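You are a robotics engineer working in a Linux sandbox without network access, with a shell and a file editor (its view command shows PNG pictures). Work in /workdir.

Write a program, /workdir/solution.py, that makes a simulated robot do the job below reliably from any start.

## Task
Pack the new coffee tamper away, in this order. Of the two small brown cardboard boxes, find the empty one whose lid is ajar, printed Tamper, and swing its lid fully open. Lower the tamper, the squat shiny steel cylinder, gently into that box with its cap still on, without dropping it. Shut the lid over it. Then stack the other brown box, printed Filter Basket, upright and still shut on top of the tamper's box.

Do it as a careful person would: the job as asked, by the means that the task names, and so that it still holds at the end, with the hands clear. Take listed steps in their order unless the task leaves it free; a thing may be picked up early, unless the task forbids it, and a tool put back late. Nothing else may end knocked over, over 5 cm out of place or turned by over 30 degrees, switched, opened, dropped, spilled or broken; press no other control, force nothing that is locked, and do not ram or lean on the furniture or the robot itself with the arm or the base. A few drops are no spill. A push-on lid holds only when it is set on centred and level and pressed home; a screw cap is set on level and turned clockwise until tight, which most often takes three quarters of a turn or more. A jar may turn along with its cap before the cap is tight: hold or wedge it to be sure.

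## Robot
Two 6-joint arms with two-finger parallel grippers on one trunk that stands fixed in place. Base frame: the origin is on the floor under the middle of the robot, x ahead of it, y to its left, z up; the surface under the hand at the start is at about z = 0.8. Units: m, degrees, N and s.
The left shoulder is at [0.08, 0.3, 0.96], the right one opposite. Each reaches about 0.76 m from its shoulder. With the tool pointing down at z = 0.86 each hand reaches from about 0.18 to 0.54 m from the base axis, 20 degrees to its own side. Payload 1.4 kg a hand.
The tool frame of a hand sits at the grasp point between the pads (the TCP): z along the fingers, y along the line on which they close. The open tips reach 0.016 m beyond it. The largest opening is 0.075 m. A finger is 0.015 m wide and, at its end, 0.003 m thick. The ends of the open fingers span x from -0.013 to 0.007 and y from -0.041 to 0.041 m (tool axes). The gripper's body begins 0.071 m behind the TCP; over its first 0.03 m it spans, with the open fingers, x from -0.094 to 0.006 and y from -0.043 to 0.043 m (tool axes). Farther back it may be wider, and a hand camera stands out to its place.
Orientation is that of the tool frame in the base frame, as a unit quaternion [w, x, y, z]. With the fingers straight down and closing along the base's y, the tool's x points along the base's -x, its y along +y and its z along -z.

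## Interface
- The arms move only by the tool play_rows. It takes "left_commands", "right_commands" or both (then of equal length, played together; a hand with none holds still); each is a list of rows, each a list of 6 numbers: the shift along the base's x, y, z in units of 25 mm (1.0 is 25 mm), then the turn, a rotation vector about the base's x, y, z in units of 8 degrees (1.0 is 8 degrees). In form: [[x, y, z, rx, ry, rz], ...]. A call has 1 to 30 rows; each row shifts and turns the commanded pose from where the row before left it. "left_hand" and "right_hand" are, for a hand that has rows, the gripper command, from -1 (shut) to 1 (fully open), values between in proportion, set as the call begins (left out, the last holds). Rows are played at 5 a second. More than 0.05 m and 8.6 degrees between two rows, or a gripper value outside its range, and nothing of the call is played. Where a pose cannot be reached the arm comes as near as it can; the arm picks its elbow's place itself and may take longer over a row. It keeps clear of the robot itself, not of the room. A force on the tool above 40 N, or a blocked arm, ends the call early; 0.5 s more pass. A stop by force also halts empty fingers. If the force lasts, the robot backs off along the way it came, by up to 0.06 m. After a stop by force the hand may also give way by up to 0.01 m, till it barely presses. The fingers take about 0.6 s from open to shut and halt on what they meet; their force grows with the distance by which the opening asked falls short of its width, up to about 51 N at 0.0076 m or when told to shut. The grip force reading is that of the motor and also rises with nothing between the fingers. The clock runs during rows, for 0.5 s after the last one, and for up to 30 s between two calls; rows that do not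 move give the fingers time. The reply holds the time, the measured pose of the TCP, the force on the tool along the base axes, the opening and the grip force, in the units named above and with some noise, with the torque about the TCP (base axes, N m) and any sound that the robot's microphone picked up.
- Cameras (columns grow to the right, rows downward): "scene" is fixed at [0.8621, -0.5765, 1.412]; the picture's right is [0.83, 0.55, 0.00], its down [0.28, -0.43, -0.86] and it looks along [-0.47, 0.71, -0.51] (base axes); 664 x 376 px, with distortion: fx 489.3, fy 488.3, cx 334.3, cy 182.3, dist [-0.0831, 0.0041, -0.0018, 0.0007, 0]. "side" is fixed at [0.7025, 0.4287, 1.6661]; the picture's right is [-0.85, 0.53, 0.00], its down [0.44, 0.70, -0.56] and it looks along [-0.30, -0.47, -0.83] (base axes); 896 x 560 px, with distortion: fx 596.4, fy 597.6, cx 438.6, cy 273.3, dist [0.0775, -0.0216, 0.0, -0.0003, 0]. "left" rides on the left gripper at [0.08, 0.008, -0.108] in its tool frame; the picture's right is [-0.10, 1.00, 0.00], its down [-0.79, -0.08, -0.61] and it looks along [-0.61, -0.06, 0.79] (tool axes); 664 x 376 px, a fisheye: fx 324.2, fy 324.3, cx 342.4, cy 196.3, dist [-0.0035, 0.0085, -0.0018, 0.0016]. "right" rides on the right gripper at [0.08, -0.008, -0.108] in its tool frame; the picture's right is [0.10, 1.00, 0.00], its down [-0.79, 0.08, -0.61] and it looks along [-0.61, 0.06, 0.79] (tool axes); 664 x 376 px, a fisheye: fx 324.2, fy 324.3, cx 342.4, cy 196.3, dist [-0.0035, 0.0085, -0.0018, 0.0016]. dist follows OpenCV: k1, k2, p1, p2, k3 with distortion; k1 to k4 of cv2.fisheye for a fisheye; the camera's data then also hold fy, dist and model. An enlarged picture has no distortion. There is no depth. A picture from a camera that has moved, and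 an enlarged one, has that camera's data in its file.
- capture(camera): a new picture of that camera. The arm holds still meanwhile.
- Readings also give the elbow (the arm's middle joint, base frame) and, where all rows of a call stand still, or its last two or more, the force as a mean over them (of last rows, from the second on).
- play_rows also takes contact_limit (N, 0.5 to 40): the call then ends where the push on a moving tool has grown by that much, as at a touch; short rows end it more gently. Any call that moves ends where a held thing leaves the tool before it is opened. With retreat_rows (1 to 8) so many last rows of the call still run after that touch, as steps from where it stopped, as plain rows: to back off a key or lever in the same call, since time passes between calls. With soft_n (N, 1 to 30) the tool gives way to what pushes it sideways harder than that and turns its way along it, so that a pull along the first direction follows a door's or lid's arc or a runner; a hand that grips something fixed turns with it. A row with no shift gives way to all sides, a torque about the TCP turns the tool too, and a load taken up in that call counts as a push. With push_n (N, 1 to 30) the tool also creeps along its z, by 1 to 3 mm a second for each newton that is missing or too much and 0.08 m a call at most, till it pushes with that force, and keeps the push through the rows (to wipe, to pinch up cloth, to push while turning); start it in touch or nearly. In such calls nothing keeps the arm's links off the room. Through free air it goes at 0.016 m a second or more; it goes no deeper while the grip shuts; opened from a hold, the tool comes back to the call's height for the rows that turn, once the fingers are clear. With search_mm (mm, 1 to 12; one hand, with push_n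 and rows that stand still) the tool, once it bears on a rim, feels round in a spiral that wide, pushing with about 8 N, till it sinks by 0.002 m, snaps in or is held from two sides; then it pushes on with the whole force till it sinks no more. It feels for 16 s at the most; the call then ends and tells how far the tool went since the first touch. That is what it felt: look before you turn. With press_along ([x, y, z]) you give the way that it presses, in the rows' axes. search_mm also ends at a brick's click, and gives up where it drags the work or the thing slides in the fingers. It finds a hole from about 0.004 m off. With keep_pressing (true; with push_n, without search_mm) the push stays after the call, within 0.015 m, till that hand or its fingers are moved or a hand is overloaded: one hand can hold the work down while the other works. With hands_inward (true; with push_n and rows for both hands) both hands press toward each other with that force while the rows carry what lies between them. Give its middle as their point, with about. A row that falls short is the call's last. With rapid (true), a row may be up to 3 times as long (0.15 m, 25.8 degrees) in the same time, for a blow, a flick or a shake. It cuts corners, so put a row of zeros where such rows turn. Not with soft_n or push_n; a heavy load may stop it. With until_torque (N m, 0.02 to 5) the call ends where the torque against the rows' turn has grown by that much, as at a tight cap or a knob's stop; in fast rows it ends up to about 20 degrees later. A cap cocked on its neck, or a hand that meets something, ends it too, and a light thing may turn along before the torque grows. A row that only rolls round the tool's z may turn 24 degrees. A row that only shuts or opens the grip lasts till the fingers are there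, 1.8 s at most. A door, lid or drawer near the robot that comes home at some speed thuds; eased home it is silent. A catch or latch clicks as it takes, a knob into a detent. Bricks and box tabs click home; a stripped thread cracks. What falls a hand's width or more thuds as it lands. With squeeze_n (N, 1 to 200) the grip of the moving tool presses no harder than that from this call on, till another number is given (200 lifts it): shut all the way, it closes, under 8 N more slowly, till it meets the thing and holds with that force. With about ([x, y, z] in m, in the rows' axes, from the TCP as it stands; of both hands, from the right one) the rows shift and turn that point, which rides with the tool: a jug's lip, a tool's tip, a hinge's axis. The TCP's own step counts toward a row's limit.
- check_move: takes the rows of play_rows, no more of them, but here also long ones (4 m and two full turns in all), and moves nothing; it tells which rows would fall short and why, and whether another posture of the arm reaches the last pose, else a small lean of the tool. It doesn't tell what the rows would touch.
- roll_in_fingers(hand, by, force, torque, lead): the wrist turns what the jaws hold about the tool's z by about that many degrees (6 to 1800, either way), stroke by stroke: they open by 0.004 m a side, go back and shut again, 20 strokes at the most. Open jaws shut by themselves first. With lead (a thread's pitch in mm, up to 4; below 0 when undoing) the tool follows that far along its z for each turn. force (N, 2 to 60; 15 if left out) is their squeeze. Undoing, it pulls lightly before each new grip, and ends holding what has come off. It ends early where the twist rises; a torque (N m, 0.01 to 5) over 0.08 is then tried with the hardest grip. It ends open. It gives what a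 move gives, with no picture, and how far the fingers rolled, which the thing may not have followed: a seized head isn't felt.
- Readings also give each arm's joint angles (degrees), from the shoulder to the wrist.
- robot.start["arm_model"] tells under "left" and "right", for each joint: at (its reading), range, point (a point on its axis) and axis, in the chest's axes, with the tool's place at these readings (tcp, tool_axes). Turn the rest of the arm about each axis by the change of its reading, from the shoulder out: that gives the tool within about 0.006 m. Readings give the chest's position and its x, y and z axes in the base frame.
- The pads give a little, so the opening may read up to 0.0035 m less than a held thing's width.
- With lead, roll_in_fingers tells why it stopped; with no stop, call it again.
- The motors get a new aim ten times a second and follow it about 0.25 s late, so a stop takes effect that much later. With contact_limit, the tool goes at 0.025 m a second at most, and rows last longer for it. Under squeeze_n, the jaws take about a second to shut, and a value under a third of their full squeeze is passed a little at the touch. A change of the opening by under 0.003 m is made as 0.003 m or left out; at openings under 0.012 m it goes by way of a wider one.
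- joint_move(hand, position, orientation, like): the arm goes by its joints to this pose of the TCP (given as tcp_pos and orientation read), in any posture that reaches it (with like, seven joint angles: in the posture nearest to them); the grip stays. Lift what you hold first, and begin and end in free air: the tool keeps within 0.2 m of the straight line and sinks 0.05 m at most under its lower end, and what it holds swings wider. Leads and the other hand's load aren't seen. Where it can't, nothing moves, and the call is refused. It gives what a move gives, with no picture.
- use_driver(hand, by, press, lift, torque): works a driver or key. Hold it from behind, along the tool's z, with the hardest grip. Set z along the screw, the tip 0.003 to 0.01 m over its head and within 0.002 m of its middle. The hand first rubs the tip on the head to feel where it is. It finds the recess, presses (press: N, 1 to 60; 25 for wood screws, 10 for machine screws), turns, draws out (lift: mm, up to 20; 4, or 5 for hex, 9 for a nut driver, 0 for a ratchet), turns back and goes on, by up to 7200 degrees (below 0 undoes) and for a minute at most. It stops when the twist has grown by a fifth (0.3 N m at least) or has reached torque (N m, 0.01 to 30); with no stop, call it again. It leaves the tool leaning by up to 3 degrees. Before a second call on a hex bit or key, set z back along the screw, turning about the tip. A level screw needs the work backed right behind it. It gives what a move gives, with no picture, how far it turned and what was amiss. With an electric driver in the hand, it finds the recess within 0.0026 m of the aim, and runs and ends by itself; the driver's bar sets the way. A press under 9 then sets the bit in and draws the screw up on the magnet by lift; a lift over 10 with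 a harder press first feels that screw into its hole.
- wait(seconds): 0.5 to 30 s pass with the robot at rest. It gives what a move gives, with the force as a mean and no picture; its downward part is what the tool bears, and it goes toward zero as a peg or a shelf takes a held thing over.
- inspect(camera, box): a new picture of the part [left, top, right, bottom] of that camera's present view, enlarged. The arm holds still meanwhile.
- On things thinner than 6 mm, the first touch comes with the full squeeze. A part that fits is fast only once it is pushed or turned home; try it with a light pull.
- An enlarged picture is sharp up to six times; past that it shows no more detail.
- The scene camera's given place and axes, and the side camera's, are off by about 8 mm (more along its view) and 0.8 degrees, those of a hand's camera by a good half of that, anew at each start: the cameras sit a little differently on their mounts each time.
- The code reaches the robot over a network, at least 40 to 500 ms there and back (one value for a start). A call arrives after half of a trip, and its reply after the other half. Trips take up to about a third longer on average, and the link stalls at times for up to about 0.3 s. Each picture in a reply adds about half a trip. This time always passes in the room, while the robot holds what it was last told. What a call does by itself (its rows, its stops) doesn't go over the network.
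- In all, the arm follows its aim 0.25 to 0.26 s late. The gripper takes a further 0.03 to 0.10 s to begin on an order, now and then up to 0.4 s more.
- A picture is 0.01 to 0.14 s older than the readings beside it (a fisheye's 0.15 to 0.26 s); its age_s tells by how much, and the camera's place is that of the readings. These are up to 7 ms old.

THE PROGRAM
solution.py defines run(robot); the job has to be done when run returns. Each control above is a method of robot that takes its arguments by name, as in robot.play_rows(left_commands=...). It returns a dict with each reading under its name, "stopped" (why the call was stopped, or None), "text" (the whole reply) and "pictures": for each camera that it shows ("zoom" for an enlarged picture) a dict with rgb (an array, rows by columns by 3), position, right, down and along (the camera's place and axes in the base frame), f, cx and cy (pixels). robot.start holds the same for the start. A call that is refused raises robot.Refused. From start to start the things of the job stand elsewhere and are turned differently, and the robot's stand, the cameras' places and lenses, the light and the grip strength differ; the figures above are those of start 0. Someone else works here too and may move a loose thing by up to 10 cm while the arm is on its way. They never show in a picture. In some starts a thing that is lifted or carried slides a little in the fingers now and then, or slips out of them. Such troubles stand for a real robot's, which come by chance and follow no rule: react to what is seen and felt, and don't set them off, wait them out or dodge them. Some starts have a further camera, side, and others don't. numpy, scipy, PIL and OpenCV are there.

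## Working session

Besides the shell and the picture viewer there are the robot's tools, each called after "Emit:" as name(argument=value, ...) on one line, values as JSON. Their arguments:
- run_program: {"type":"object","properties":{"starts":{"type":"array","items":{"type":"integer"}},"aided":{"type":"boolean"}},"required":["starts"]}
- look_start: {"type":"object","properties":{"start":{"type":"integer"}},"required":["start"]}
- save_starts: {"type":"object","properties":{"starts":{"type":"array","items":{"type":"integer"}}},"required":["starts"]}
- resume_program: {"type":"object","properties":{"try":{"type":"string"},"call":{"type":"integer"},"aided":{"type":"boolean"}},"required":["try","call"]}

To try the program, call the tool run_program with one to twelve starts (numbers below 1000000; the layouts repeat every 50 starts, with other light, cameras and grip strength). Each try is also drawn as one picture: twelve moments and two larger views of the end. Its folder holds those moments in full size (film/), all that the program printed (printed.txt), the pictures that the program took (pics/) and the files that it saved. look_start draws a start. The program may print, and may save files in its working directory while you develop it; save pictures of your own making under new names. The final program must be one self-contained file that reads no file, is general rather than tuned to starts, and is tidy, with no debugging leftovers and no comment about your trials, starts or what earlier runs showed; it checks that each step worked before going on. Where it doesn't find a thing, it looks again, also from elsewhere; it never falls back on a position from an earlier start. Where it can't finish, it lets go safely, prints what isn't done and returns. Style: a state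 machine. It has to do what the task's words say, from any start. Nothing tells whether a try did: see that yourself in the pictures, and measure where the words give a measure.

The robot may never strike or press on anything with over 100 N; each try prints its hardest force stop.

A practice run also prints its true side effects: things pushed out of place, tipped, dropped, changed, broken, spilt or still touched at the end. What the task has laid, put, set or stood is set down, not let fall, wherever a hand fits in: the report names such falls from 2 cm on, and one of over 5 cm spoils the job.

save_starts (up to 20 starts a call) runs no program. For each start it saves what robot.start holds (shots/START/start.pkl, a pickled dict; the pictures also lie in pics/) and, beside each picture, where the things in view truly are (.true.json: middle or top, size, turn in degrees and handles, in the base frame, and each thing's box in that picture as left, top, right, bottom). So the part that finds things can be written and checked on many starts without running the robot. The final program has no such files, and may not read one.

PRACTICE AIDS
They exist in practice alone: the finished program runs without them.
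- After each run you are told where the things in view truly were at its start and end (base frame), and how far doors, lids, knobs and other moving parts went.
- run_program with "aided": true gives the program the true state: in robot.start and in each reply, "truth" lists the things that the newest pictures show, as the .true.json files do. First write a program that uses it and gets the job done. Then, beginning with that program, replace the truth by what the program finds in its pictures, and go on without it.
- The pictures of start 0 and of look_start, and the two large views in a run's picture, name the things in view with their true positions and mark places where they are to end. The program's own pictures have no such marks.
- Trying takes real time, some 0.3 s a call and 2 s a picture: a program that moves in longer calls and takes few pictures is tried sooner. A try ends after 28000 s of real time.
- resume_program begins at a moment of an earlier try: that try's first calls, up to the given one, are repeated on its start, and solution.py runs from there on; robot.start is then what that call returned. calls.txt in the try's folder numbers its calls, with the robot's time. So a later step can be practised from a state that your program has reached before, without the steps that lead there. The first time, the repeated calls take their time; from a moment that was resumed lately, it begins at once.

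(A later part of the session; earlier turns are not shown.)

```bash
cd /workdir && cat src/plan.py
```

```text
# ---------------------------------------------------------------- what stands on the table

class Thing:
    """A thing of the job: its model, how it is held, and where it was last seen."""

    def __init__(self, name, model, width=0.0, force=0.0, weight=0.0, holds=()):
        self.name, self.model, self.pose = name, model, None
        self.width, self.force, self.weight, self.holds = width, force, weight, holds


class Table:
    """The things of the job, and how high everything else on the table may be."""

    SPACE = GRID + np.arange(0, 0.111, 0.01)[:, None, None, None] * UP

    def __init__(self, things):
        self.things = things
        self.forget()

    def forget(self):
        self.empty, self.taken = np.zeros((2,) + self.SPACE.shape[:3], bool)
        self.clutter = np.zeros(GRID.shape[:2])

    def carve(self, view, within=2.0):
        """Space is empty where a camera sees bare table through it; what stays taken may be filled."""
        bare = cv2.morphologyEx(view.bare.astype(np.uint8), cv2.MORPH_CLOSE, disc(1))
        bare, shown = view.sample(cv2.erode(bare, disc(2)) > 0, self.SPACE)
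        shown &= np.linalg.norm(GRID - view.p, axis=-1) < within
        self.empty |= shown & bare
        known = [thing for thing in self.things if thing.pose]
        for thing in known:
            view = view.without([thing.pose.at(thing.model.hull(thing.pose.lid))], round(0.02 * view.scale(thing.pose.p)))
        self.taken |= shown & ~bare & view.sample(view.bare, self.SPACE)[1]
        self.clutter = 0.01 * np.cumprod(self.taken & ~self.empty, 0).sum(0)
        for thing in known:
            self.clutter[np.linalg.norm((GRID - thing.pose.p)[..., :2], axis=-1) < 0.055] = 0
        front_edge = np.argmax(self.empty[0].sum(1) > 2 * (self.clutter > 0).sum(1) + 10)
        self.clutter[:front_edge + 4] = 0

    def sight(self, view, thing, prior, sigma):
        """Fits a thing in a view, leaving out what other things hide of it."""
        def depth(points):
            return np.linalg.norm(points.mean(0) - view.p)
        screens = [other.pose.at(points) for other in self.things if other.pose and other is not thing
                   for points in other.model.screens(other.pose.lid)]
        middle = prior.at([[0, 0, thing.model.height / 2]])
        return fit(view.without([s for s in screens if depth(s) < depth(middle) - 0.005]), thing.model, prior, sigma)

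    def gaps(self, points, room, skip=()):
        """The least spare room of the points (..., n, 3) to the table top and the things on it."""
        flat = points.reshape(-1, 3)
        distances = [thing.model.distance(thing.pose.local(flat), thing.pose.lid) for thing in self.things
                     if thing.pose and thing not in skip]
        return (np.min(distances + [flat[:, 2] - TABLE_Z], 0).reshape(points.shape[:-1]) - room).min(-1)

    def crowding(self, points, room):
        """How deep the points (..., n, 3) reach into space that other things may fill."""
        cell = ((points - GRID[0, 0])[..., :2] / CELL).round().astype(int)
        i, j = (np.clip(cell[..., k], 0, self.clutter.shape[k] - 1) for k in (0, 1))
        return np.maximum(self.clutter[i, j] - (points[..., 2] - room - TABLE_Z), 0).max(-1)

    def free_places(self):
        """Places of bare table with room around them, and the radius of that room."""
        free = self.empty[0].astype(np.uint8)
        for thing in self.things:
            if thing.pose:
                cells = (thing.pose.at(thing.model.hull(thing.pose.lid)) - GRID[0, 0])[:, [1, 0]] / CELL
                cv2.fillConvexPoly(free, cv2.convexHull(cells.round().astype(np.int32)), 0)
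        room = cv2.distanceTransform(np.pad(free, 1), cv2.DIST_L2, 5)[1:-1, 1:-1] * CELL
        coarse = np.s_[::8, ::8]
        wanted = (room[coarse] > 0.055) & WORK_AREA[coarse]
        return GRID[coarse][wanted], room[coarse][wanted]

    def cost(self, arm, poses, opening, near):
        """How awkward these tool poses are; infinite if one is out of reach or collides.
        near pairs the things that the hand may come close to with their poses."""
        solved = [arm.kin.inverse(*pose) for pose in poses]
        reach = min(room for _, room in solved)
        if reach < 0.02:
            return np.inf
        shapes = [arm.shape(pose, opening) for pose in poses]
        points, room = np.array([points for points, _ in shapes]), shapes[0][1]
        for thing, pose in near:
            if (thing.model.distance(pose.local(points.reshape(-1, 3)), pose.lid).reshape(len(poses), -1) < room).any():
                return np.inf
        gap = self.gaps(points, room, [thing for thing, _ in near]).min()
        if gap < 0:
            return np.inf
        swing, roll = abs(solved[0][0] - arm.kin.rest)[4:]
        return ((0.1 / reach) ** 2 + (max(0.025 - gap, 0) / 0.012) ** 2 + self.crowding(points, room).max() / 0.02
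                + 0.3 * swing ** 2 + 0.1 * roll ** 2)

    def route(self, arm, goal, load=None):
        """Poses to the goal that pass over what stands between; load is (thing, points in the tool's frame)."""
        speed = 0.1 if load else 0.15
        path = arm.swing(goal, speed)
        lifts, needed = np.arange(0, 0.2, 0.01), []
        for p, R in path:
            points, room = arm.shape((p, R), MAX_OPENING)
            if load:
                points, room = np.vstack([points, p + load[1] @ R.T]), np.r_[room, np.zeros(len(load[1]))]
            points = points + lifts[:, None, None] * UP
            clear = self.gaps(points, room, load[:1] if load else ()) > 0.022
            needed.append(lifts[np.argmax(clear & (self.crowding(points, room + 0.01) == 0)) if clear[-1] else -1])
        along = np.arange(len(path)) * 0.2 * speed
        lifts = (np.array(needed) - 0.7 * np.maximum(abs(along - along[:, None]) - 0.03, 0)).max(1)
        path = [raised(pose, lift) for pose, lift in zip(path, lifts)]
        return straight(arm.pose, path[0], speed) + path[1:] + straight(path[-1], goal, 0.6 * speed)


# ---------------------------------------------------------------- planning a move of a thing

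FAR, NEAR = 0.075, 0.035       # how far the hand stands back for its first and its second look
RELEASE = 0.0025               # how far the fingers open inside the box
TILTS = np.radians(np.r_[-18:40:6, 40:62:3, 63:73:2])


def grasp(heading, tilt, hold):
    """The tool's pose in a thing's frame; hold is the fingertips' (height, shift along the heading)."""
    R = pointing(heading, tilt)
    ahead = hold[1] + 0.009 * math.sin(tilt)
    tip = np.array([ahead * math.cos(heading), ahead * math.sin(heading), hold[0] + 0.0066 * abs(math.sin(tilt))])
    return tip - R @ TIP, R


class Move:
    """A way to hold a thing (arm, tilt, hold) and the heading of the grasp; then how far the thing is to be turned
    against its seat, which is a free place on the table, or None for the tamper's box."""

    def __init__(self, cost, way, heading, turn, place):
        self.cost, self.way, self.heading, self.turn, self.place = cost, way, heading, turn, place
        self.arm, self.opening = way[0], MAX_OPENING

    def entry(self, lid):
        return grasp(self.heading, *self.way[1:])


class MovePlanner:
    """Finds how to bring a thing into or onto the box, if need be by way of a free place nearer by."""

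    def __init__(self, table, arms, thing, box):
        self.table, self.arms, self.thing, self.box = table, arms, thing, box
        self.into = isinstance(thing.model, Tamper)
        self.ways = [(arm, tilt, hold) for arm in arms for tilt in TILTS for hold in thing.holds]

    def best_heading(self, way, pose, headings, lift, opening, near=()):
        """The least cost and its heading; headings maps each to a cost of its own."""
        arm, tilt, hold = way
        results = []
        for heading, extra in headings.items():
            tool = pose.tool(grasp(heading, tilt, hold))
            poses = [tool, raised(tool, lift), drawn_back(tool, FAR)]
            results.append((extra + self.table.cost(arm, poses, opening, [(self.thing, pose), *near]), heading))
        return min(results, default=(np.inf, 0.0))

    def on_table(self, way, pose):
        if self.into:
            headings = way[0].heading_to(pose.p) - pose.yaw + np.radians([0, -12, 12, -24, 24])
        else:
            headings = np.radians([0, 90, 180, 270])
        return self.best_heading(way, pose, dict.fromkeys(headings, way[2][2]), 0.025, MAX_OPENING)

    def at_box(self, way):
        _, tilt, hold = way
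        box, model = self.box.pose.upright(), self.box.model
        pose = Pose(box.at(model.seat(self.into)), box.R)
        if not self.into:
            headings = dict.fromkeys(np.radians([0, 90, 180, 270]), 0.0)
            return self.best_heading(way, pose, headings, 0.03, MAX_OPENING, [(self.box, box)])
        if hold[0] < Tamper.shoulder or tilt > np.radians(45):
            return np.inf, 0.0
        room = {heading: self.finger_room(grasp(heading, tilt, hold)) for heading in np.radians(range(0, 360, 45))}
        headings = {heading: (max(0.002 - spare, 0) / 0.0012) ** 2 + ((tilt - 0.25) / 0.35) ** 2
                    for heading, spare in room.items() if spare > 0}
        return self.best_heading(way, pose, headings, 0.08, self.thing.width, [(self.box, box)])

    def finger_room(self, tool):
        """The room between the box's walls and the fingers as they let go of the tamper in it."""
        model, heights = self.box.model, np.arange(0.016, -0.012, -0.001)
        fingers = np.vstack([finger_points(self.thing.width + RELEASE, side, heights) for side in (1, -1)])
        x, y, z = (model.seat(True) + tool[0] + fingers @ tool[1].T).T
        return np.minimum(model.a - abs(x), model.b - abs(y))[z < model.height].min() - model.WALL

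    def plan(self, begun=None, direct=True):
        """The best move, or None; begun is a move whose grasp is already made."""
        start = self.thing.pose.upright()
        picks = {begun.way: (0.0, begun.heading)} if begun else {way: self.on_table(way, start) for way in self.ways}
        ends = {way: self.at_box(way) for way in self.ways}
        moves = [self.move(way, picks[way], ends[way], None) for way in picks if direct]
        first, second = (sorted(costs, key=lambda way: costs[way][0])[:4] for costs in (picks, ends))
        if np.isfinite(picks[first[0]][0] + ends[second[0]][0]):
            moves += self.by_way_of_table(first, second, picks, ends)
        return min((move for move in moves if move), key=lambda move: move.cost, default=None)

    @staticmethod
    def move(way, pick, end, place, extra=0.0):
        cost = pick[0] + end[0] + extra + 0.3 * way[0].resting
        if np.isfinite(cost):
            return Move(cost, way, pick[1], end[1] - pick[1], place)

    def by_way_of_table(self, first, second, picks, ends):
        """Moves to a free place from which the thing can be taken anew and brought to the box."""
        spots, rooms = self.table.free_places()
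        detour = np.linalg.norm(spots - self.thing.pose.p, axis=1) + np.linalg.norm(spots - self.box.pose.p, axis=1)
        extra = 1.0 + detour + np.maximum(0.1 - rooms, 0) / 0.04
        stretch = np.max([np.linalg.norm((spots - way[0].kin.base)[:, :2], axis=1) for way in (first[0], second[0])], 0)
        for i in np.argsort(extra + 20 * np.maximum(stretch - 0.48, 0))[:8]:
            for yaw in np.radians([0] if self.into else [0, 30, 60]):
                place = Pose(spots[i], about_z(yaw))
                onward = min(self.on_table(way, place)[0] + ends[way][0] for way in second)
                for way in first:
                    yield self.move(way, picks[way], self.on_table(way, place), place, extra[i] + onward - way[2][2])


# ---------------------------------------------------------------- planning a stroke that swings the lid

class Stroke:
    """Tool poses, in the box's frame, at which a finger just touches the lid to open it or to shut it."""

    def __init__(self, box, arm, R, opening, opens):
        self.box, self.arm, self.R, self.opening, self.opens = box, arm, R, opening, opens
        self.push = np.array([-1.0 if opens else 1.0, 0, 0])
        sides = [1, -1] if opening == 0 else [-np.sign(R[:, 1] @ self.push)]
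        finger = np.vstack([finger_points(opening, side, np.array([0.016, -0.0116, -0.02])) for side in sides]) @ R.T
        outline = np.stack([finger @ self.push, finger[:, 2]], 1)
        outline = outline[ConvexHull(outline).vertices]
        outline = np.roll(outline, -outline[:, 1].argmin(), 0)
        self.front, self.heights = outline[:outline[:, 1].argmax() + 1].T
        self.corner = self.heights[(self.front - 1.5 * self.heights).argmax()]
        self.middle = (R @ (TIP + [0, np.mean(sides) * opening / 2, 0]))[1]
        rise = np.diff(np.interp(self.corner + np.array([0.002, 0.018]), self.heights, self.front))[0]
        self.overhang = math.atan2(rise, 0.016)

    def at(self, lid, back=0.0):
        """The finger rises faster than the edge that it pushes, so that friction helps and the box stays down."""
        fold, edge = self.box.lid_edges(lid)
        degrees = np.degrees(lid)
        if self.opens:
            z = edge[2] - np.interp(degrees, [44, 100, 115, 150], [0.022, 0.007, 0.007, 0.012]) - self.corner
            z = max(z, self.box.height + 0.005 - self.heights[0])
        else:
            z = fold[2] - np.interp(degrees, [0, 40, 90, 150], [0, 0.008, 0.012, 0.02])
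            z -= np.interp(degrees, [30, 80], [self.heights[0], self.corner])
        section = np.vstack([np.linspace(self.box.hinge, fold, 128), np.linspace(fold, edge, 20)])
        front = np.interp(section[:, 2] - z, self.heights, self.front, left=-1.0)
        return self.push * (min((section @ self.push - front).min(), 0.2) - back) + [0, -self.middle, z], self.R

    def angles(self, lid):
        end = np.radians(156 if self.opens else 6)
        return np.linspace(lid, end, 2 + int(abs(end - lid) / 0.06))

    def entry(self, lid):
        pose = self.at(max(lid, 0.1), 0.006 * min(lid, 1.0))
        return pose if self.opens else raised(pose, 0.006 * max(math.cos(lid), 0))


def plan_stroke(table, arms, thing, opens):
    """The stroke that pushes the lid most squarely and leaves the arm the most room."""
    box, options = thing.pose.upright(), []
    for arm in arms:
        for lean, tilt, turn in itertools.product(np.radians([0, -35, 35]), np.radians(range(-10, 70, 8)), (0, 1, 2, 3)):
            heading = arm.heading_to(box.p) - box.yaw + lean
            R = about_z(heading) @ rotvec([0, -tilt, 0]) @ about_z(turn * np.pi / 2 - heading) @ pointing(0, 0)
            if arm.kin.inverse(box.at([0, 0, 0.1]), box.R @ R)[1] < -0.3:
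                continue
            for opening in (0.0, MAX_OPENING)[:1 + turn % 2]:
                stroke = Stroke(thing.model, arm, R, opening, opens)
                cost = (max(stroke.overhang + 0.1, 0) / 0.25) ** 2 + (max(-0.4 - stroke.overhang, 0) / 0.25) ** 2
                cost += (tilt / 0.9) ** 2 + 0.3 * (turn % 2 == 0) + 0.3 * arm.resting
                options.append((cost, len(options), stroke))
    best, least = None, np.inf
    for cost, _, stroke in sorted(options):
        if cost > least:
            break
        lids = stroke.angles(box.lid)
        moments = [(lid, [stroke.at(lid)]) for lid in np.linspace(lids[0], lids[-1], 7)]
        moments += [(lid, [drawn_back(stroke.entry(lid), by) for by in (0, 0.02, FAR)]) for lid in (lids[0], lids[-1])]
        worst = 0.0
        for lid, poses in moments:
            near = [(thing, Pose(box.p, box.R, lid))]
            worst = max(worst, table.cost(stroke.arm, [box.tool(pose) for pose in poses], stroke.opening, near))
            if cost + worst >= least:
                break
        else:
            best, least = stroke, cost + worst
    return best
```

```bash
cd /workdir && cat src/job.py; cat src/dev.py
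```

```text
# ---------------------------------------------------------------- the job

class State(Enum):
    PREPARE = auto()
    SURVEY = auto()
    OPEN_LID = auto()
    PICK = auto()
    SET_ASIDE = auto()
    LOWER_IN = auto()
    SHUT_LID = auto()
    STACK = auto()
    CHECK = auto()
    RECOVER = auto()
    GIVE_UP = auto()
    DONE = auto()


TRUST, SURE = 0.43, 0.50        # the least merit of a fit that is believed: where it was expected, and anywhere
WIDE, CLOSE = slack(0.018, 0.008, 3, 6, 6), slack(0.005, 0.004, 3, 3, 3)
IN_HAND = slack(0.004, 0.005, 4, 2, 0)
MOST_SETBACKS, MOST_STATES = 3, 80


class Job:
    """A state machine: each state's method does one step, checks it, and returns the next state."""

    def __init__(self, robot):
        self.robot = robot
        readings = dict(robot.start)
        self.arms = [Arm(robot, side, readings) for side in ("left", "right")]
        self.cameras = [name for name in ("side", "scene") if name in robot.start["pictures"]]
        self.box = Thing("tamper box", Box(0.066, 0.068, 0.068))
        self.tamper = Thing("tamper", Tamper(), width=0.049, force=60, weight=5.5,
                            holds=((0.032, 0.003, 0.0), (0.054, -0.003, 0.3)))
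        self.basket = Thing("basket box", Box(0.068, 0.068, 0.064, shut=True), width=0.068, force=14, weight=0.5,
                            holds=((0.034, 0.002, 0.0), (0.046, 0.002, 0.3), (0.046, -0.016, 1.0)))
        self.table = Table([self.box, self.tamper, self.basket])
        self.lid = LID_AJAR
        self.packed = False
        self.move = self.grip = None
        self.setbacks = 0

    def run(self):
        state = State.PREPARE
        for count in itertools.count():
            if state is State.DONE:
                return
            if count > MOST_STATES or self.setbacks > MOST_SETBACKS:
                state = State.GIVE_UP
            try:
                state = getattr(self, state.name.lower())()
            except (Setback, self.robot.Refused) as trouble:
                print(f"{state.name}: {trouble}")
                self.setbacks += 1
                state = State.DONE if state is State.GIVE_UP else State.RECOVER

    @property
    def cargo(self):
        return self.basket if self.packed else self.tamper

    @property
    def wanted(self):
        """The things that are neither packed away nor in the hand."""
        return [thing for thing in self.table.things
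                if not (self.packed and thing is self.tamper or self.grip and thing is self.cargo)]

    def missing(self, kind=object):
        return [thing for thing in self.wanted if not thing.pose and isinstance(thing.model, kind)]

    @property
    def stacked(self):
        return bool(self.box.pose and self.basket.pose) and self.off_seat(self.basket) < 0.015

    def next_step(self):
        if not self.packed:
            return State.PICK if self.box.pose.lid > LID_OPEN else State.OPEN_LID
        if self.stacked:
            return State.CHECK
        return State.PICK if self.box.pose.lid < LID_SHUT else State.SHUT_LID

    def seat(self, thing):
        """Where a thing belongs, in the frame of the tamper's box."""
        return self.box.model.seat(thing is self.tamper)

    def off_seat(self, thing):
        return np.linalg.norm(self.box.pose.local(thing.pose.p) - self.seat(thing))

    # ---- states

    def prepare(self):
        for arm in self.arms:
            arm.line(raised(arm.pose, 0.085), opening=MAX_OPENING, hold=3)
            arm.calibrate()
            self.park(arm)
        return State.SURVEY

    def survey(self):
        """Finds the things with the fixed cameras and, where those don't show them, with the hands' cameras."""
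        before = {thing: thing.pose for thing in self.table.things}
        for thing in self.wanted:
            thing.pose = None
        views = []
        for view, enlarge in self.overviews():
            views.append(view)
            self.find(view, enlarge, before)
        if not self.grip:
            self.table.forget()
        for view in views:
            self.table.carve(view, 0.45 if view.fisheye else 2.0)
        missing = self.missing()
        for thing in missing:
            thing.pose = before[thing]
        if missing and self.grip:
            return self.replan(direct=False)
        if missing:
            raise Setback("can't find the " + " or the ".join(thing.name for thing in missing))
        return self.replan() if self.grip else self.next_step()

    def open_lid(self):
        self.swing_lid(True)
        if self.box.pose.lid < LID_OPEN:
            raise Setback("the lid is not fully open")
        return self.next_step()

    def shut_lid(self):
        self.swing_lid(False)
        if self.box.pose.lid > LID_SHUT:
            raise Setback("the lid is not shut")
        return self.next_step()

    def pick(self):
        thing = self.cargo
        move = self.move = self.close_in(thing, lambda: MovePlanner(self.table, self.arms, thing, self.box).plan())
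        arm = move.arm
        arm.set_fingers(0, thing.force)
        if not self.fingers_hold():
            raise Setback(f"the fingers missed the {thing.name}")
        self.watch(arm, thing, CLOSE)
        self.note_grip()
        arm.play([raised(arm.pose, s * 0.003) for s in eased(5)], load=thing.weight)
        arm.line(raised(arm.pose, 0.022), 0.04)
        self.check_grip()
        return self.delivery()

    def set_aside(self):
        """Stands the thing on a free place of the table, to be taken anew from there."""
        arm, place = self.move.arm, self.move.place
        goal = Pose(place.p, place.R @ about_z(self.move.turn))
        self.travel(arm, raised(self.tool_for(goal), 0.025))
        self.check_grip()
        self.set_down(goal, 0.012)
        self.let_go(MAX_OPENING)
        arm.line(drawn_back(arm.pose, FAR))
        self.watch(arm, self.cargo, WIDE)
        return self.next_step()

    def lower_in(self):
        arm, tamper, box = self.move.arm, self.tamper, self.box
        goal = self.bring_over(box.model.height + 0.005, 0.0008)
        for height in box.model.height - np.array([0.001, 0.008, 0.02, 0.04]):
            arm.line(raised(self.tool_for(goal), height), 0.015)
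            if arm.lag[2] < -0.005:
                arm.relax()
                raise Setback("the tamper has met the rim")
        self.set_down(goal, 0.007)
        self.let_go(tamper.width + RELEASE)
        self.slip_out()
        arm.line(drawn_back(arm.pose, NEAR), opening=MAX_OPENING)
        view = arm.look()
        tamper.pose = None
        self.watch(arm, box, CLOSE, view)
        self.find_seated(view, tamper)
        if not self.packed:
            raise Setback("the tamper doesn't show in its box")
        return self.next_step()

    def stack(self):
        arm = self.move.arm
        self.set_down(self.bring_over(0.012, 0.002), 0.007)
        self.let_go(MAX_OPENING)
        arm.line(drawn_back(arm.pose, NEAR), 0.03)
        arm.line(drawn_back(arm.pose, NEAR))
        view = arm.look()
        self.watch(arm, self.basket, CLOSE, view)
        self.watch(arm, self.box, CLOSE, view)
        if not self.stacked:
            raise Setback("the basket box doesn't stand on the other")
        return State.CHECK

    def check(self):
        """With the hands clear, looks whether the stack still stands."""
        for arm in self.arms:
            self.park(arm)
        verdicts = []
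        for camera in self.cameras:
            view = self.enlarged(camera, self.overview(camera), self.basket.pose.p - 0.02 * UP)
            verdicts.append(self.table.sight(view, self.basket, self.basket.pose.upright(), WIDE))
            if verdicts[-1].merit > TRUST:
                break
        else:
            if any(pose.seen > 0.7 for pose in verdicts):
                raise Setback("the stack doesn't show any more")
        print("The tamper is packed, its box is shut, and the basket box stands on it.")
        return State.DONE

    def recover(self):
        """Draws back, keeping hold of what is still held, so that the table can be surveyed again."""
        if self.grip and self.fingers_hold():
            arm = self.move.arm
            arm.line(raised(arm.pose, max(TABLE_Z + 0.09 - self.carried().p[2], 0.005)), 0.04)
            self.check_grip(keep=False)
            return State.SURVEY
        self.grip = None
        for arm in self.arms:
            if not arm.resting:
                arm.relax(load=0.0)
                arm.set_fingers(MAX_OPENING if arm.opening > 0.02 else 0.0, 5)
                arm.line(drawn_back(arm.pose, 0.05), 0.05)
                self.park(arm)
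        return State.SURVEY

    def give_up(self):
        steps = ["open the tamper's box", "lower the tamper into it", "shut its lid", "stack the basket box on it"]
        done = 2 + (self.lid < LID_SHUT) if self.packed else int(self.lid > LID_OPEN)
        print("Not done: " + "; ".join(steps[done:]) + ".")
        if self.grip and self.fingers_hold():
            self.replan(direct=False)
            self.set_aside()
        self.grip = None
        self.recover()
        return State.DONE

    # ---- finding things

    def overview(self, camera):
        return self.masked(self.robot.capture(camera=camera)["pictures"][camera])

    def masked(self, pic):
        view = View(pic)
        for arm in self.arms:
            arm.mask(view)
        return view

    def enlarged(self, camera, view, place):
        half = 0.12 * view.scale(place) * np.array([view.w / view.h, 1])
        size = np.array([view.w, view.h])
        corner = np.clip(view.pixels(place + 0.05 * UP) - half, 0, size - 2 * half)
        box = np.r_[corner, corner + 2 * half].astype(int).tolist()
        return self.masked(self.robot.inspect(camera=camera, box=box)["pictures"]["zoom"])

    def overviews(self):
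        """Views of the table, each with a means to enlarge a place, till all that is wanted has been found."""
        for camera in self.cameras:
            view = self.overview(camera)
            yield view, partial(self.enlarged, camera, view)
        for arm in self.arms:
            for distance, tilt in ((0.28, 18), (0.38, 35), (0.48, 45)):
                if self.grip or not self.missing():
                    break
                self.travel(arm, arm.lookout(-0.45, distance, 1.01, tilt))
                view = arm.look()
                yield view, lambda place: view
            if not self.grip:
                self.park(arm)

    def find(self, view, enlarge, before):
        """Looks closer at likely places for those things that have no pose; before holds their last ones."""
        def known(place):
            return any(thing.pose and np.linalg.norm((thing.pose.p - place)[:2]) < 0.05 for thing in self.table.things)

        for kind in (Box, Tamper):
            things = [thing for thing in self.wanted if isinstance(thing.model, kind)]
            for place in things[0].model.candidates(view) if self.missing(kind) else []:
                if self.missing(kind) and not known(place):
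                    self.identify(enlarge(place), place, things, before)
            if kind is Box and self.box.pose and self.cargo in self.missing() and self.move:
                self.find_seated(enlarge(self.box.pose.p + self.seat(self.cargo)), self.cargo)

    def identify(self, view, place, things, before):
        """Gives the thing that stands at a place its pose. Two shut boxes are told apart by their last places."""
        shut = self.packed and self.lid < LID_RAISED
        if shut:
            things = [min(things, key=lambda thing: np.linalg.norm(before[thing].p - place))]
        lids = [self.lid, *np.radians(range(150, 0, -25))] if self.setbacks else [self.lid]
        fits = [(recognise(view, thing.model, place, lids if thing is self.box else [0.0]), thing) for thing in things]
        fits = [(pose, thing) for pose, thing in fits if shut or thing is not self.box or pose.lid > LID_RAISED]
        pose, thing = max(fits, key=lambda found: found[0].rank, default=(Pose(place), None))
        if pose.merit > SURE and not thing.pose:
            self.believe(thing, pose)

    def find_seated(self, view, thing):
        """Looks for the thing where it belongs: in the box or on it."""
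        box = self.box.pose
        pose = self.table.sight(view, thing, Pose(box.at(self.seat(thing)), box.R), slack(0.003, 0.004, 2, 2, 0))
        if pose.merit > TRUST:
            thing.pose = pose
            if thing is self.tamper and self.off_seat(thing) < 0.009:
                self.packed, thing.pose = True, None

    def believe(self, thing, pose):
        thing.pose = pose
        if thing is self.box:
            self.lid = pose.lid

    def watch(self, arm, thing, sigma, view=None):
        """Takes a thing's pose from the hand's camera and returns how far it is from the last one."""
        view, prior = view or arm.look(), thing.pose.upright()
        pose = self.table.sight(view, thing, prior, sigma)
        if pose.merit < TRUST:
            raise Setback(f"the {thing.name} isn't where it was last seen")
        self.believe(thing, pose)
        self.table.carve(view, 0.35)
        return np.linalg.norm(pose.upright().p - prior.p) + 0.05 * abs(wrap(pose.yaw - prior.yaw))

    # ---- moving the hands

    def park(self, arm):
        if not arm.resting:
            arm.play(self.table.route(arm, arm.rest))

    def travel(self, arm, pose):
        for other in self.arms:
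            if other is not arm:
                self.park(other)
        if np.linalg.norm(pose[0] - arm.pose[0]) < 0.03 and np.linalg.norm(turn_between(arm.pose[1], pose[1])) < 0.2:
            arm.line(pose)
        else:
            load = self.grip and (self.cargo, self.grip.at(self.cargo.model.hull()))
            arm.play(self.table.route(arm, pose, load))

    def look_closer(self, thing):
        """Takes a thing's pose anew from the nearer hand."""
        arm = min(self.arms, key=lambda arm: np.linalg.norm(thing.pose.p - arm.kin.base))
        distance = np.clip(np.linalg.norm((thing.pose.p - arm.kin.base)[:2]) - 0.1, 0.25, 0.56)
        heading = arm.heading_to(thing.pose.p) * arm.outward
        self.travel(arm, arm.lookout(heading, distance, 0.96, np.interp(distance, [0.25, 0.56], [10, 50])))
        self.watch(arm, thing, WIDE)

    def close_in(self, thing, planner):
        """Plans a grasp or stroke and brings the hand to its beginning, looking again on the way."""
        for _ in range(4):
            plan = planner() or self.look_closer(thing) or planner()
            if plan is None:
                raise Setback(f"no arm can get at the {thing.name}")
            arm = plan.arm
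            self.travel(arm, drawn_back(thing.pose.upright().tool(plan.entry(thing.pose.lid)), FAR))
            if abs(arm.opening - plan.opening) > 0.003:
                arm.set_fingers(plan.opening, 5)
            if self.watch(arm, thing, WIDE) < 0.01:
                break
        for back in (NEAR, 0.0, 0.0, 0.0):
            arm.reach(drawn_back(thing.pose.tool(plan.entry(thing.pose.lid)), back), within=0.004 if back else 0.0015)
            if self.watch(arm, thing, CLOSE) > 0.015:
                raise Setback(f"the {thing.name} has moved")
            if np.linalg.norm(thing.pose.tool(plan.entry(thing.pose.lid))[0] - arm.pose[0]) < 0.0022:
                break
        return plan

    def swing_lid(self, opens):
        box = self.box
        stroke = self.close_in(box, lambda: plan_stroke(self.table, self.arms, box, opens))
        arm, lids = stroke.arm, stroke.angles(box.pose.lid)
        for part in np.array_split(lids, 1 + len(lids) // 8):
            corners = [arm.pose] + [box.pose.tool(stroke.at(lid)) for lid in part]
            arm.play([pose for a, b in zip(corners, corners[1:]) for pose in straight(a, b, 0.025)], hold=0)
            self.lid = box.pose.lid = part[-1]
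        if not opens:
            arm.line(raised(arm.pose, -0.015), 0.005, hold=2)
            arm.relax()
        self.lid = box.pose.lid = np.radians(150 if opens else 0)
        clear = box.pose.tool(stroke.entry(box.pose.lid))
        arm.line(clear, 0.03)
        arm.line(drawn_back(clear, 0.05))
        self.watch(arm, box, slack(0.008, 0.004, 3, 5, 12))

    # ---- carrying

    def fingers_hold(self):
        return -0.006 < self.move.arm.opening - self.cargo.width < 0.012

    def note_grip(self):
        (p, R), pose = self.move.arm.pose, self.cargo.pose
        self.grip = Pose((pose.p - p) @ R, R.T @ pose.R)

    def carried(self):
        p, R = self.move.arm.pose
        return Pose(p + R @ self.grip.p, R @ self.grip.R)

    def tool_for(self, goal):
        """The tool pose at which the held thing has this pose."""
        R = goal.R @ self.grip.R.T
        return goal.p - R @ self.grip.p, R

    def check_grip(self, keep=True):
        """Sees how the thing sits in the fingers now, and returns the view."""
        thing, view = self.cargo, self.move.arm.look()
        if not self.fingers_hold():
            raise Setback(f"the {thing.name} has slipped out of the fingers")
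        for sigma in (IN_HAND, 3 * IN_HAND):
            thing.pose = fit(view, thing.model, self.carried(), sigma)
            if thing.pose.merit > TRUST:
                self.note_grip()
                return view
        thing.pose = self.carried()
        if keep:
            raise Setback(f"can't make out how the {thing.name} sits in the fingers")

    def replan(self, direct=True):
        move = MovePlanner(self.table, self.arms, self.cargo, self.box).plan(self.move, direct)
        if move is None:
            raise Setback(f"no place to take the {self.cargo.name} to")
        self.move = move
        return self.delivery()

    def delivery(self):
        return State.SET_ASIDE if self.move.place else State.STACK if self.packed else State.LOWER_IN

    def bring_over(self, height, within):
        """Looks at the box from beside it, then centres the held thing this high over its seat, which it returns."""
        arm, thing, box = self.move.arm, self.cargo, self.box

        def goal():
            return Pose(box.pose.at(self.seat(thing)), box.pose.R @ about_z(self.move.turn))

        def over(extra=0.0):
            p, R = self.tool_for(goal())
            return p + (height + extra) * box.pose.R[:, 2], R

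        box.pose = box.pose.upright()
        p, R = over(0.015)
        sides = [side * 0.08 * unit(R[:, 1] * [1, 1, 0]) for side in (1, -1)]
        side = min(sides, key=lambda s: np.linalg.norm(p + s - arm.pose[0]) + (arm.kin.inverse(p + s, R)[1] < 0.03)
                   + 2 * (box.pose.lid > LID_OPEN and s @ box.pose.R[:, 0] < -0.04))
        self.travel(arm, (p + side, R))
        if self.watch(arm, box, WIDE, self.check_grip()) > 0.025:
            raise Setback("the box has moved")
        arm.line(over(0.012), 0.06)
        for extra in (0.005, 0, 0, 0, 0):
            arm.reach(over(extra), 0.03, (within, within, 0.003))
            pose = self.table.sight(self.check_grip(), box, box.pose, slack(0.003, 0.003, 1, 1, 1))
            if pose.support < 0.45:
                raise Setback("the box isn't under the hand")
            box.pose = pose
            if not extra and np.linalg.norm((over()[0] - arm.pose[0])[:2]) < 1.5 * within:
                break
        return goal()

    def set_down(self, goal, doubt):
        """Lowers the held thing to within doubt of the goal, then on in short steps till it bears."""
        arm = self.move.arm
        arm.line(raised(self.tool_for(goal), doubt), 0.025)
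        for _ in range(round(2 * doubt / 0.0025) + 3):
            z = arm.pose[0][2]
            arm.play(straight(arm.target, raised(arm.target, -0.0025), 0.006), start=arm.target, hold=2)
            if z - arm.pose[0][2] < 0.001 and arm.lag[2] < -0.0045:
                return
        raise Setback(f"nothing bears the {self.cargo.name}")

    def slip_out(self):
        """Lifts the barely opened fingers out of the box; if it comes along, tries again with them less open."""
        arm, box, down = self.move.arm, self.box, self.move.arm.pose
        for opening in (self.tamper.width + 0.0005, self.tamper.width - 0.0005, None):
            arm.line(raised(down, 0.022), 0.03)
            halfway = Pose(box.pose.p + 0.008 * UP, box.pose.R, box.pose.lid)
            if fit(arm.look(), box.model, halfway, slack(0.003, 0.009, 2, 2, 2)).p[2] - box.pose.p[2] < 0.011:
                return
            arm.line(down, 0.02)
            if opening is None:
                raise Setback("the fingers stick in the box")
            arm.set_fingers(0, 5)
            arm.set_fingers(opening, 2)

    def let_go(self, opening):
        arm = self.move.arm
        arm.relax(load=0.0)
        self.cargo.pose, self.grip = self.carried(), None
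        arm.set_fingers(opening)


def run(robot):
    Job(robot).run()


# ===== DEV
import pickle, io, contextlib, traceback, time
TN = {'tamper': 'coffee tamper'}
class Rec:
    def __init__(s, robot):
        s.r = robot; s.start = robot.start; s.Refused = robot.Refused; s.log = []; s.truth = {}; s.n = 0; s.npic = 0
        s.see(robot.start); s.state = {k: v for k, v in robot.start.items() if k != 'pictures'}
    def see(s, r):
        s.fresh = {t['name'] for t in r.get('truth', [])}
        for t in r.get('truth', []): s.truth[t['name']] = t
    def __getattr__(s, name):
        def f(**k):
            r = getattr(s.r, name)(**k); s.see(r); s.n += 1
            s.state.update({a: b for a, b in r.items() if a != 'pictures'})
            s.log.append((name, k, {a: b for a, b in s.state.items() if a != 'arm_model'}, {c: {a: b for a, b in p.items() if a != 'rgb'} for c, p in r['pictures'].items()}))
            if name == 'play_rows':
                h = 'left' if 'left_commands' in k else 'right'
                extra = [l[:170] for l in r['text'].split('\n') if not l.startswith(('left_', 'right_', 'chest', 't:', 'truth', 'stops so')) and 'joints allow' not in l and l.strip()]
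                a = JOB.arms[h == 'right']; lag = (a.target[0] - np.array(r[h + '_tcp_pos'])) * 1000
                print('    #%d t%.0f %s n%d' % (s.n, r['t'], h[0], len(k[h + '_commands'])), r[h + '_tcp_pos'], 'lag', lag.round(1), 'F', r[h + '_ft_force'], 'op', r[h + '_opening'], r[h + '_finger_force'], s.brief(), *(['!!', extra] if extra else []))
            return r
        return f
    def brief(s):
        T = s.truth
        if not T: return ''
        f = lambda n: '%s/%s' % ([round(x * 1000) for x in T[n]['centre']], T[n]['tilt']) if n in s.fresh else '-'
        return '| B%s L%s %s' % (f('tamper box'), T.get('tamper box lid', {}).get('now'), f('basket box' if JOB.packed else 'coffee tamper'))
    def pose(s, name):
        t = s.truth.get(TN.get(name, name))
        if not t or t['name'] not in s.fresh: return None
        if name == 'tamper': return Pose(np.array(t['centre']) - [0, 0, .040])
        return Pose(np.array(t['centre']) - [0, 0, t['size'][2] / 2], about_z(np.radians(t['yaw'] + 90)), np.radians(s.truth.get(name + ' lid', {}).get('now', 0)))
def overlay(v, m, p, size=300, rad=0.085, text=''):
    c = v.pixels(p.at([0, 0, 0.055])); r = rad * v.scale(p.at([0, 0, 0.055])); S = size / 2 / r
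    M = np.array([[S, 0, size / 2 - S * c[0]], [0, S, size / 2 - S * c[1]]])
    im = (255 * (v.rgb[:, :, ::-1] / 255.) ** 0.75).astype(np.uint8); im[v.blocked > 0] = im[v.blocked > 0] * 0.75 + np.array([50, 0, 0])
    im = cv2.warpAffine(im, M, (size, size), flags=cv2.INTER_LINEAR)
    P, T, k, vis = m.outline(p.local(v.p), p.lid)
    for u in v.pixels(p.at(P[vis])): cv2.circle(im, tuple((np.clip(u @ M[:, :2].T + M[:, 2], -999, 999) * 4).round().astype(int)), 4, (0, 255, 0), -1, cv2.LINE_AA, 2)
    cv2.putText(im, text + ' m%.2f s%.2f v%.2f' % (p.merit, p.support, p.seen), (3, 14), 0, 0.45, (255, 255, 255), 1)
    return im
SHOTS = []; FITS = []; DEPTH = [0]
def desc(p):
    return '%s yaw %.1f tilt %s lid %.1f m%.2f s%.2f v%.2f' % ((p.p * 1000).round(1), np.degrees(p.yaw), np.degrees(p.R[:2, 2]).round(1), np.degrees(p.lid), p.merit, p.support, p.seen)
def traced(fn):
    def g(view, model, *a):
        DEPTH[0] += 1; pose = fn(view, model, *a); DEPTH[0] -= 1
        if not DEPTH[0]:
            name = next(t.name for t in JOB.table.things if t.model is model); tp = REC.pose(name)
            err = ' ERR %s y%.1f l%.1f' % (((pose.upright().p - tp.p) * 1000).round(1), np.degrees(wrap(pose.yaw - tp.yaw, np.pi / 2)) * (name != 'tamper'), np.degrees(pose.lid - tp.lid)) if tp else ''
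            print('  f%d #%d %s %s' % (len(SHOTS), REC.n, fn.__name__[:3], name), desc(pose) + err)
            SHOTS.append(overlay(view, model, pose, text='f%d' % len(SHOTS)))
            FITS.append(dict(n=REC.n, name=name, fn=fn.__name__, p=pose.p, R=pose.R, lid=pose.lid, merit=pose.merit, cam=(view.p, view.R), blocked=np.packbits(view.blocked), shape=view.blocked.shape, truth=dict(REC.truth)))
        return pose
    return g
fit = traced(fit); recognise = traced(recognise)
def stated(name):
    fn = getattr(Job, name)
    def g(self):
        print('==', name.upper(), '#%d' % REC.n); return fn(self)
    setattr(Job, name, g)
for _s in State:
    if _s is not State.DONE: stated(_s.name.lower())
_mp = MovePlanner.plan
def _plan(self, *a):
    m = _mp(self, *a)
    print('  plan', m and (m.arm.side, round(np.degrees(m.way[1])), m.way[2], round(np.degrees(m.heading)), 'cost %.1f' % m.cost, m.place and m.place.p.round(3).tolist(), 'turn', round(np.degrees(m.turn)))); return m
MovePlanner.plan = _plan
_ps = plan_stroke
def plan_stroke(*a):
    k = _ps(*a)
    print('  plan', k and (k.arm.side, 'tilt %.0f' % np.degrees(np.arccos(-k.R[2, 2])), 'over %.0f' % np.degrees(k.overhang), k.opening)); return k
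def run(robot):
    global REC, JOB
    REC = Rec(robot); t0 = time.process_time()
    with open('out.txt', 'w') as f, contextlib.redirect_stdout(f):
        try:
            JOB = Job(REC); JOB.run()
        except Exception: traceback.print_exc(file=f)
        print('cpu %.0f' % (time.process_time() - t0), 'mounts', [(a.mount * 1000).round(1).tolist() for a in JOB.arms])
    pickle.dump((REC.log, {k: v for k, v in robot.start.items() if k != 'pictures'}), open('log.pkl', 'wb'))
    pickle.dump(FITS, open('fits.pkl', 'wb'))
    for i, im in enumerate(SHOTS): cv2.imwrite('fit_%03d.jpg' % i, im)
```

```bash
cd /workdir && cat ed.py st.py show.py mont.py off.py t_plan.py; ls runs runs/017 runs/017/* | head -80
```

```text
def sub(f,a,b):
    f='src/'+f+'.py';s=open(f).read(); assert s.count(a)==1,(f,s.count(a),a); open(f,'w').write(s.replace(a,b))
def between(f,a,b,new):
    f='src/'+f+'.py';s=open(f).read(); assert s.count(a)==1,(f,s.count(a),a); i=s.index(a); j=s.index(b,i+1) if b else len(s); open(f,'w').write(s[:i]+new+s[j:])
import sys,re,glob
for r in sorted(glob.glob('runs/%03d_*'%int(sys.argv[1])),key=lambda r:int(r.split('start')[1])):
    o=[]
    for l in open(r+'/out.txt'):
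        l=l.strip()
        if l.startswith('=='):o.append(l[3:].replace(' #','')[:].replace('PREPARE0','').replace('_LID','').replace('SET_ASIDE','ASIDE').replace('LOWER_IN','IN').replace('RECOVER','REC').replace('SURVEY','SUR'))
        elif l.startswith('#'):
            if '!!' in l:o.append('{'+l.split()[0]+l.split('!!')[1][2:50]+'}')
        elif l.startswith('cpu'):o.append(l[:7])
        elif not re.match(r'f\d|plan',l):o.append('<'+(l.split(': ',1)[-1][:70] if not l.startswith('The tamper is') else 'OK')+'>')
    print(r[5:],' '.join(o))
import sys,re,glob
# show.py run [from to] : short log;  -v gives the moves too
k=sys.argv[1].split('.');r=glob.glob('runs/%03d_*%s'%(int(k[0]),'start'+k[1] if k[1:] else ''))[0];a=[x for x in sys.argv[2:] if x[0]!='-'];v='-v' in sys.argv;q='-q' in sys.argv
lo,hi=(int(a[0]),int(a[1])) if a else (0,1e9);n=0
for l in open(r+'/out.txt'):
    m=re.search(r'#(\d+)',l)
    if m:n=int(m.group(1))
    if not lo<=n<=hi:continue
    if l.startswith('    #') and not v and '!!' not in l:continue
    if q and re.match(r'  f\d',l):continue
    l=re.sub(r'\s+',' ',l).replace(', ',' ').replace('[ ','[').replace(' ]',']').replace('tamper box','BOX').replace('basket box','BSK')
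    l=re.sub(r'0\.(\d\d\d)\d\b',r'\1',l)
    print(l[:210])
import sys,cv2,numpy as np
def mont(ims,cols,out,w=None):
    if w: ims=[cv2.resize(i,(w,int(i.shape[0]*w/i.shape[1])),interpolation=cv2.INTER_AREA if w<i.shape[1] else cv2.INTER_CUBIC) for i in ims]
    H=max(i.shape[0] for i in ims);W=max(i.shape[1] for i in ims)
    rows=(len(ims)+cols-1)//cols
    M=np.zeros((rows*H,cols*W,3),np.uint8)
    for k,i in enumerate(ims):
        M[k//cols*H:k//cols*H+i.shape[0],k%cols*W:k%cols*W+i.shape[1]]=i
    cv2.imwrite(out,M)
if __name__=='__main__':
    out=sys.argv[1];cols=int(sys.argv[2]);w=int(sys.argv[3])
    ims=[]
    for f in sys.argv[4:]:
        i=cv2.imread(f); cv2.putText(i,f.split("/")[-1],(5,i.shape[0]-6),0,0.45,(0,255,0),1); ims.append(i)
    mont(ims,cols,out,w or None)
import pickle,sys,glob,time
from devlib import *;from tab import truth
for f in('head','vision','arm','plan'):exec(open(f'src/{f}.py').read())
def setup(s):
    st=pickle.load(open(f'shots/{s}/start.pkl','rb'));T=truth(s)
    arms=[Arm(None,x,dict(st)) for x in('left','right')]
    box=Thing('tamper box',Box(.066,.068,.068))
    tm=Thing('coffee tamper',Tamper(),.049,50,5.5,((.032,.003,0),(.054,-.003,.3)))
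    bb=Thing('basket box',Box(.068,.068,.064,True),.068,12,.5,((.034,.002,0),(.046,.002,.3),(.046,-.016,1)))
    for t in(box,tm,bb):t.pose=truth_pose(globals(),T,t.name)
    tb=Table([box,tm,bb]);vs=[View(st['pictures'][c]) for c in CAMS]
    for v in vs:
        for a in arms:a.mask(v)
        tb.carve(v)
    return st,arms,tb,box,tm,bb,vs
CAMS=('scene','side')
exec(open('off.py').read())
def dm(m,th):
    if not m:return 'NONE'
    g=m.entry(0);R=g[1];tilt=np.degrees(np.arcsin(-R[2,0]));tip=g[0]+R@TIP
    return '%s%3.0f h%2.0f c%4.1f%s'%(m.arm.side[0],tilt,tip[2]*1000,m.cost,' @%d'%(np.degrees(m.heading+m.turn)%360).round() if not m.place else ' >(%.2f,%.2f)'%tuple(m.place.p[:2]))
def ds(k):
    if not k:return 'NONE'
    return '%s t%2.0f o%3.0f %s'%(k.arm.side[0],np.degrees(np.arccos(-k.R[2,2])),np.degrees(k.overhang),'open' if k.opening else 'shut')
for s in range(int(sys.argv[1]),int(sys.argv[2])):
    st,arms,tb,box,tm,bb,vs=setup(s);t0=time.time();out=[]
    out.append(ds(plan_stroke(tb,arms,box,True)));box.pose.lid=np.radians(150)
    def mv(th):
        r=[]
        for i in range(3):
            m=MovePlanner(tb,arms,th,box).plan();r.append(dm(m,th))
            if not m or not m.place:break
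            th.pose=Pose(m.place.p,m.place.R@about_z(m.turn))
        return ', '.join(r)
    out.append(mv(tm));tm.pose=None
    out.append(ds(plan_stroke(tb,arms,box,False)));box.pose.lid=0
    out.append(mv(bb))
    print(s,' | '.join(out),'%.0fs'%(time.time()-t0),flush=True)
runs:
004_start0
004_start2
005_start0
006_start0
007_start0
008_start50
009_start50
010_start0
011_start104
011_start3
012_start0
013_start0
014_start0
015_start0
016_start0
016_start1
016_start2
017_start0
017_start1
017_start2ls: cannot access 'runs/017': No such file or directory
ls: cannot access 'runs/017/*': No such file or directory
```

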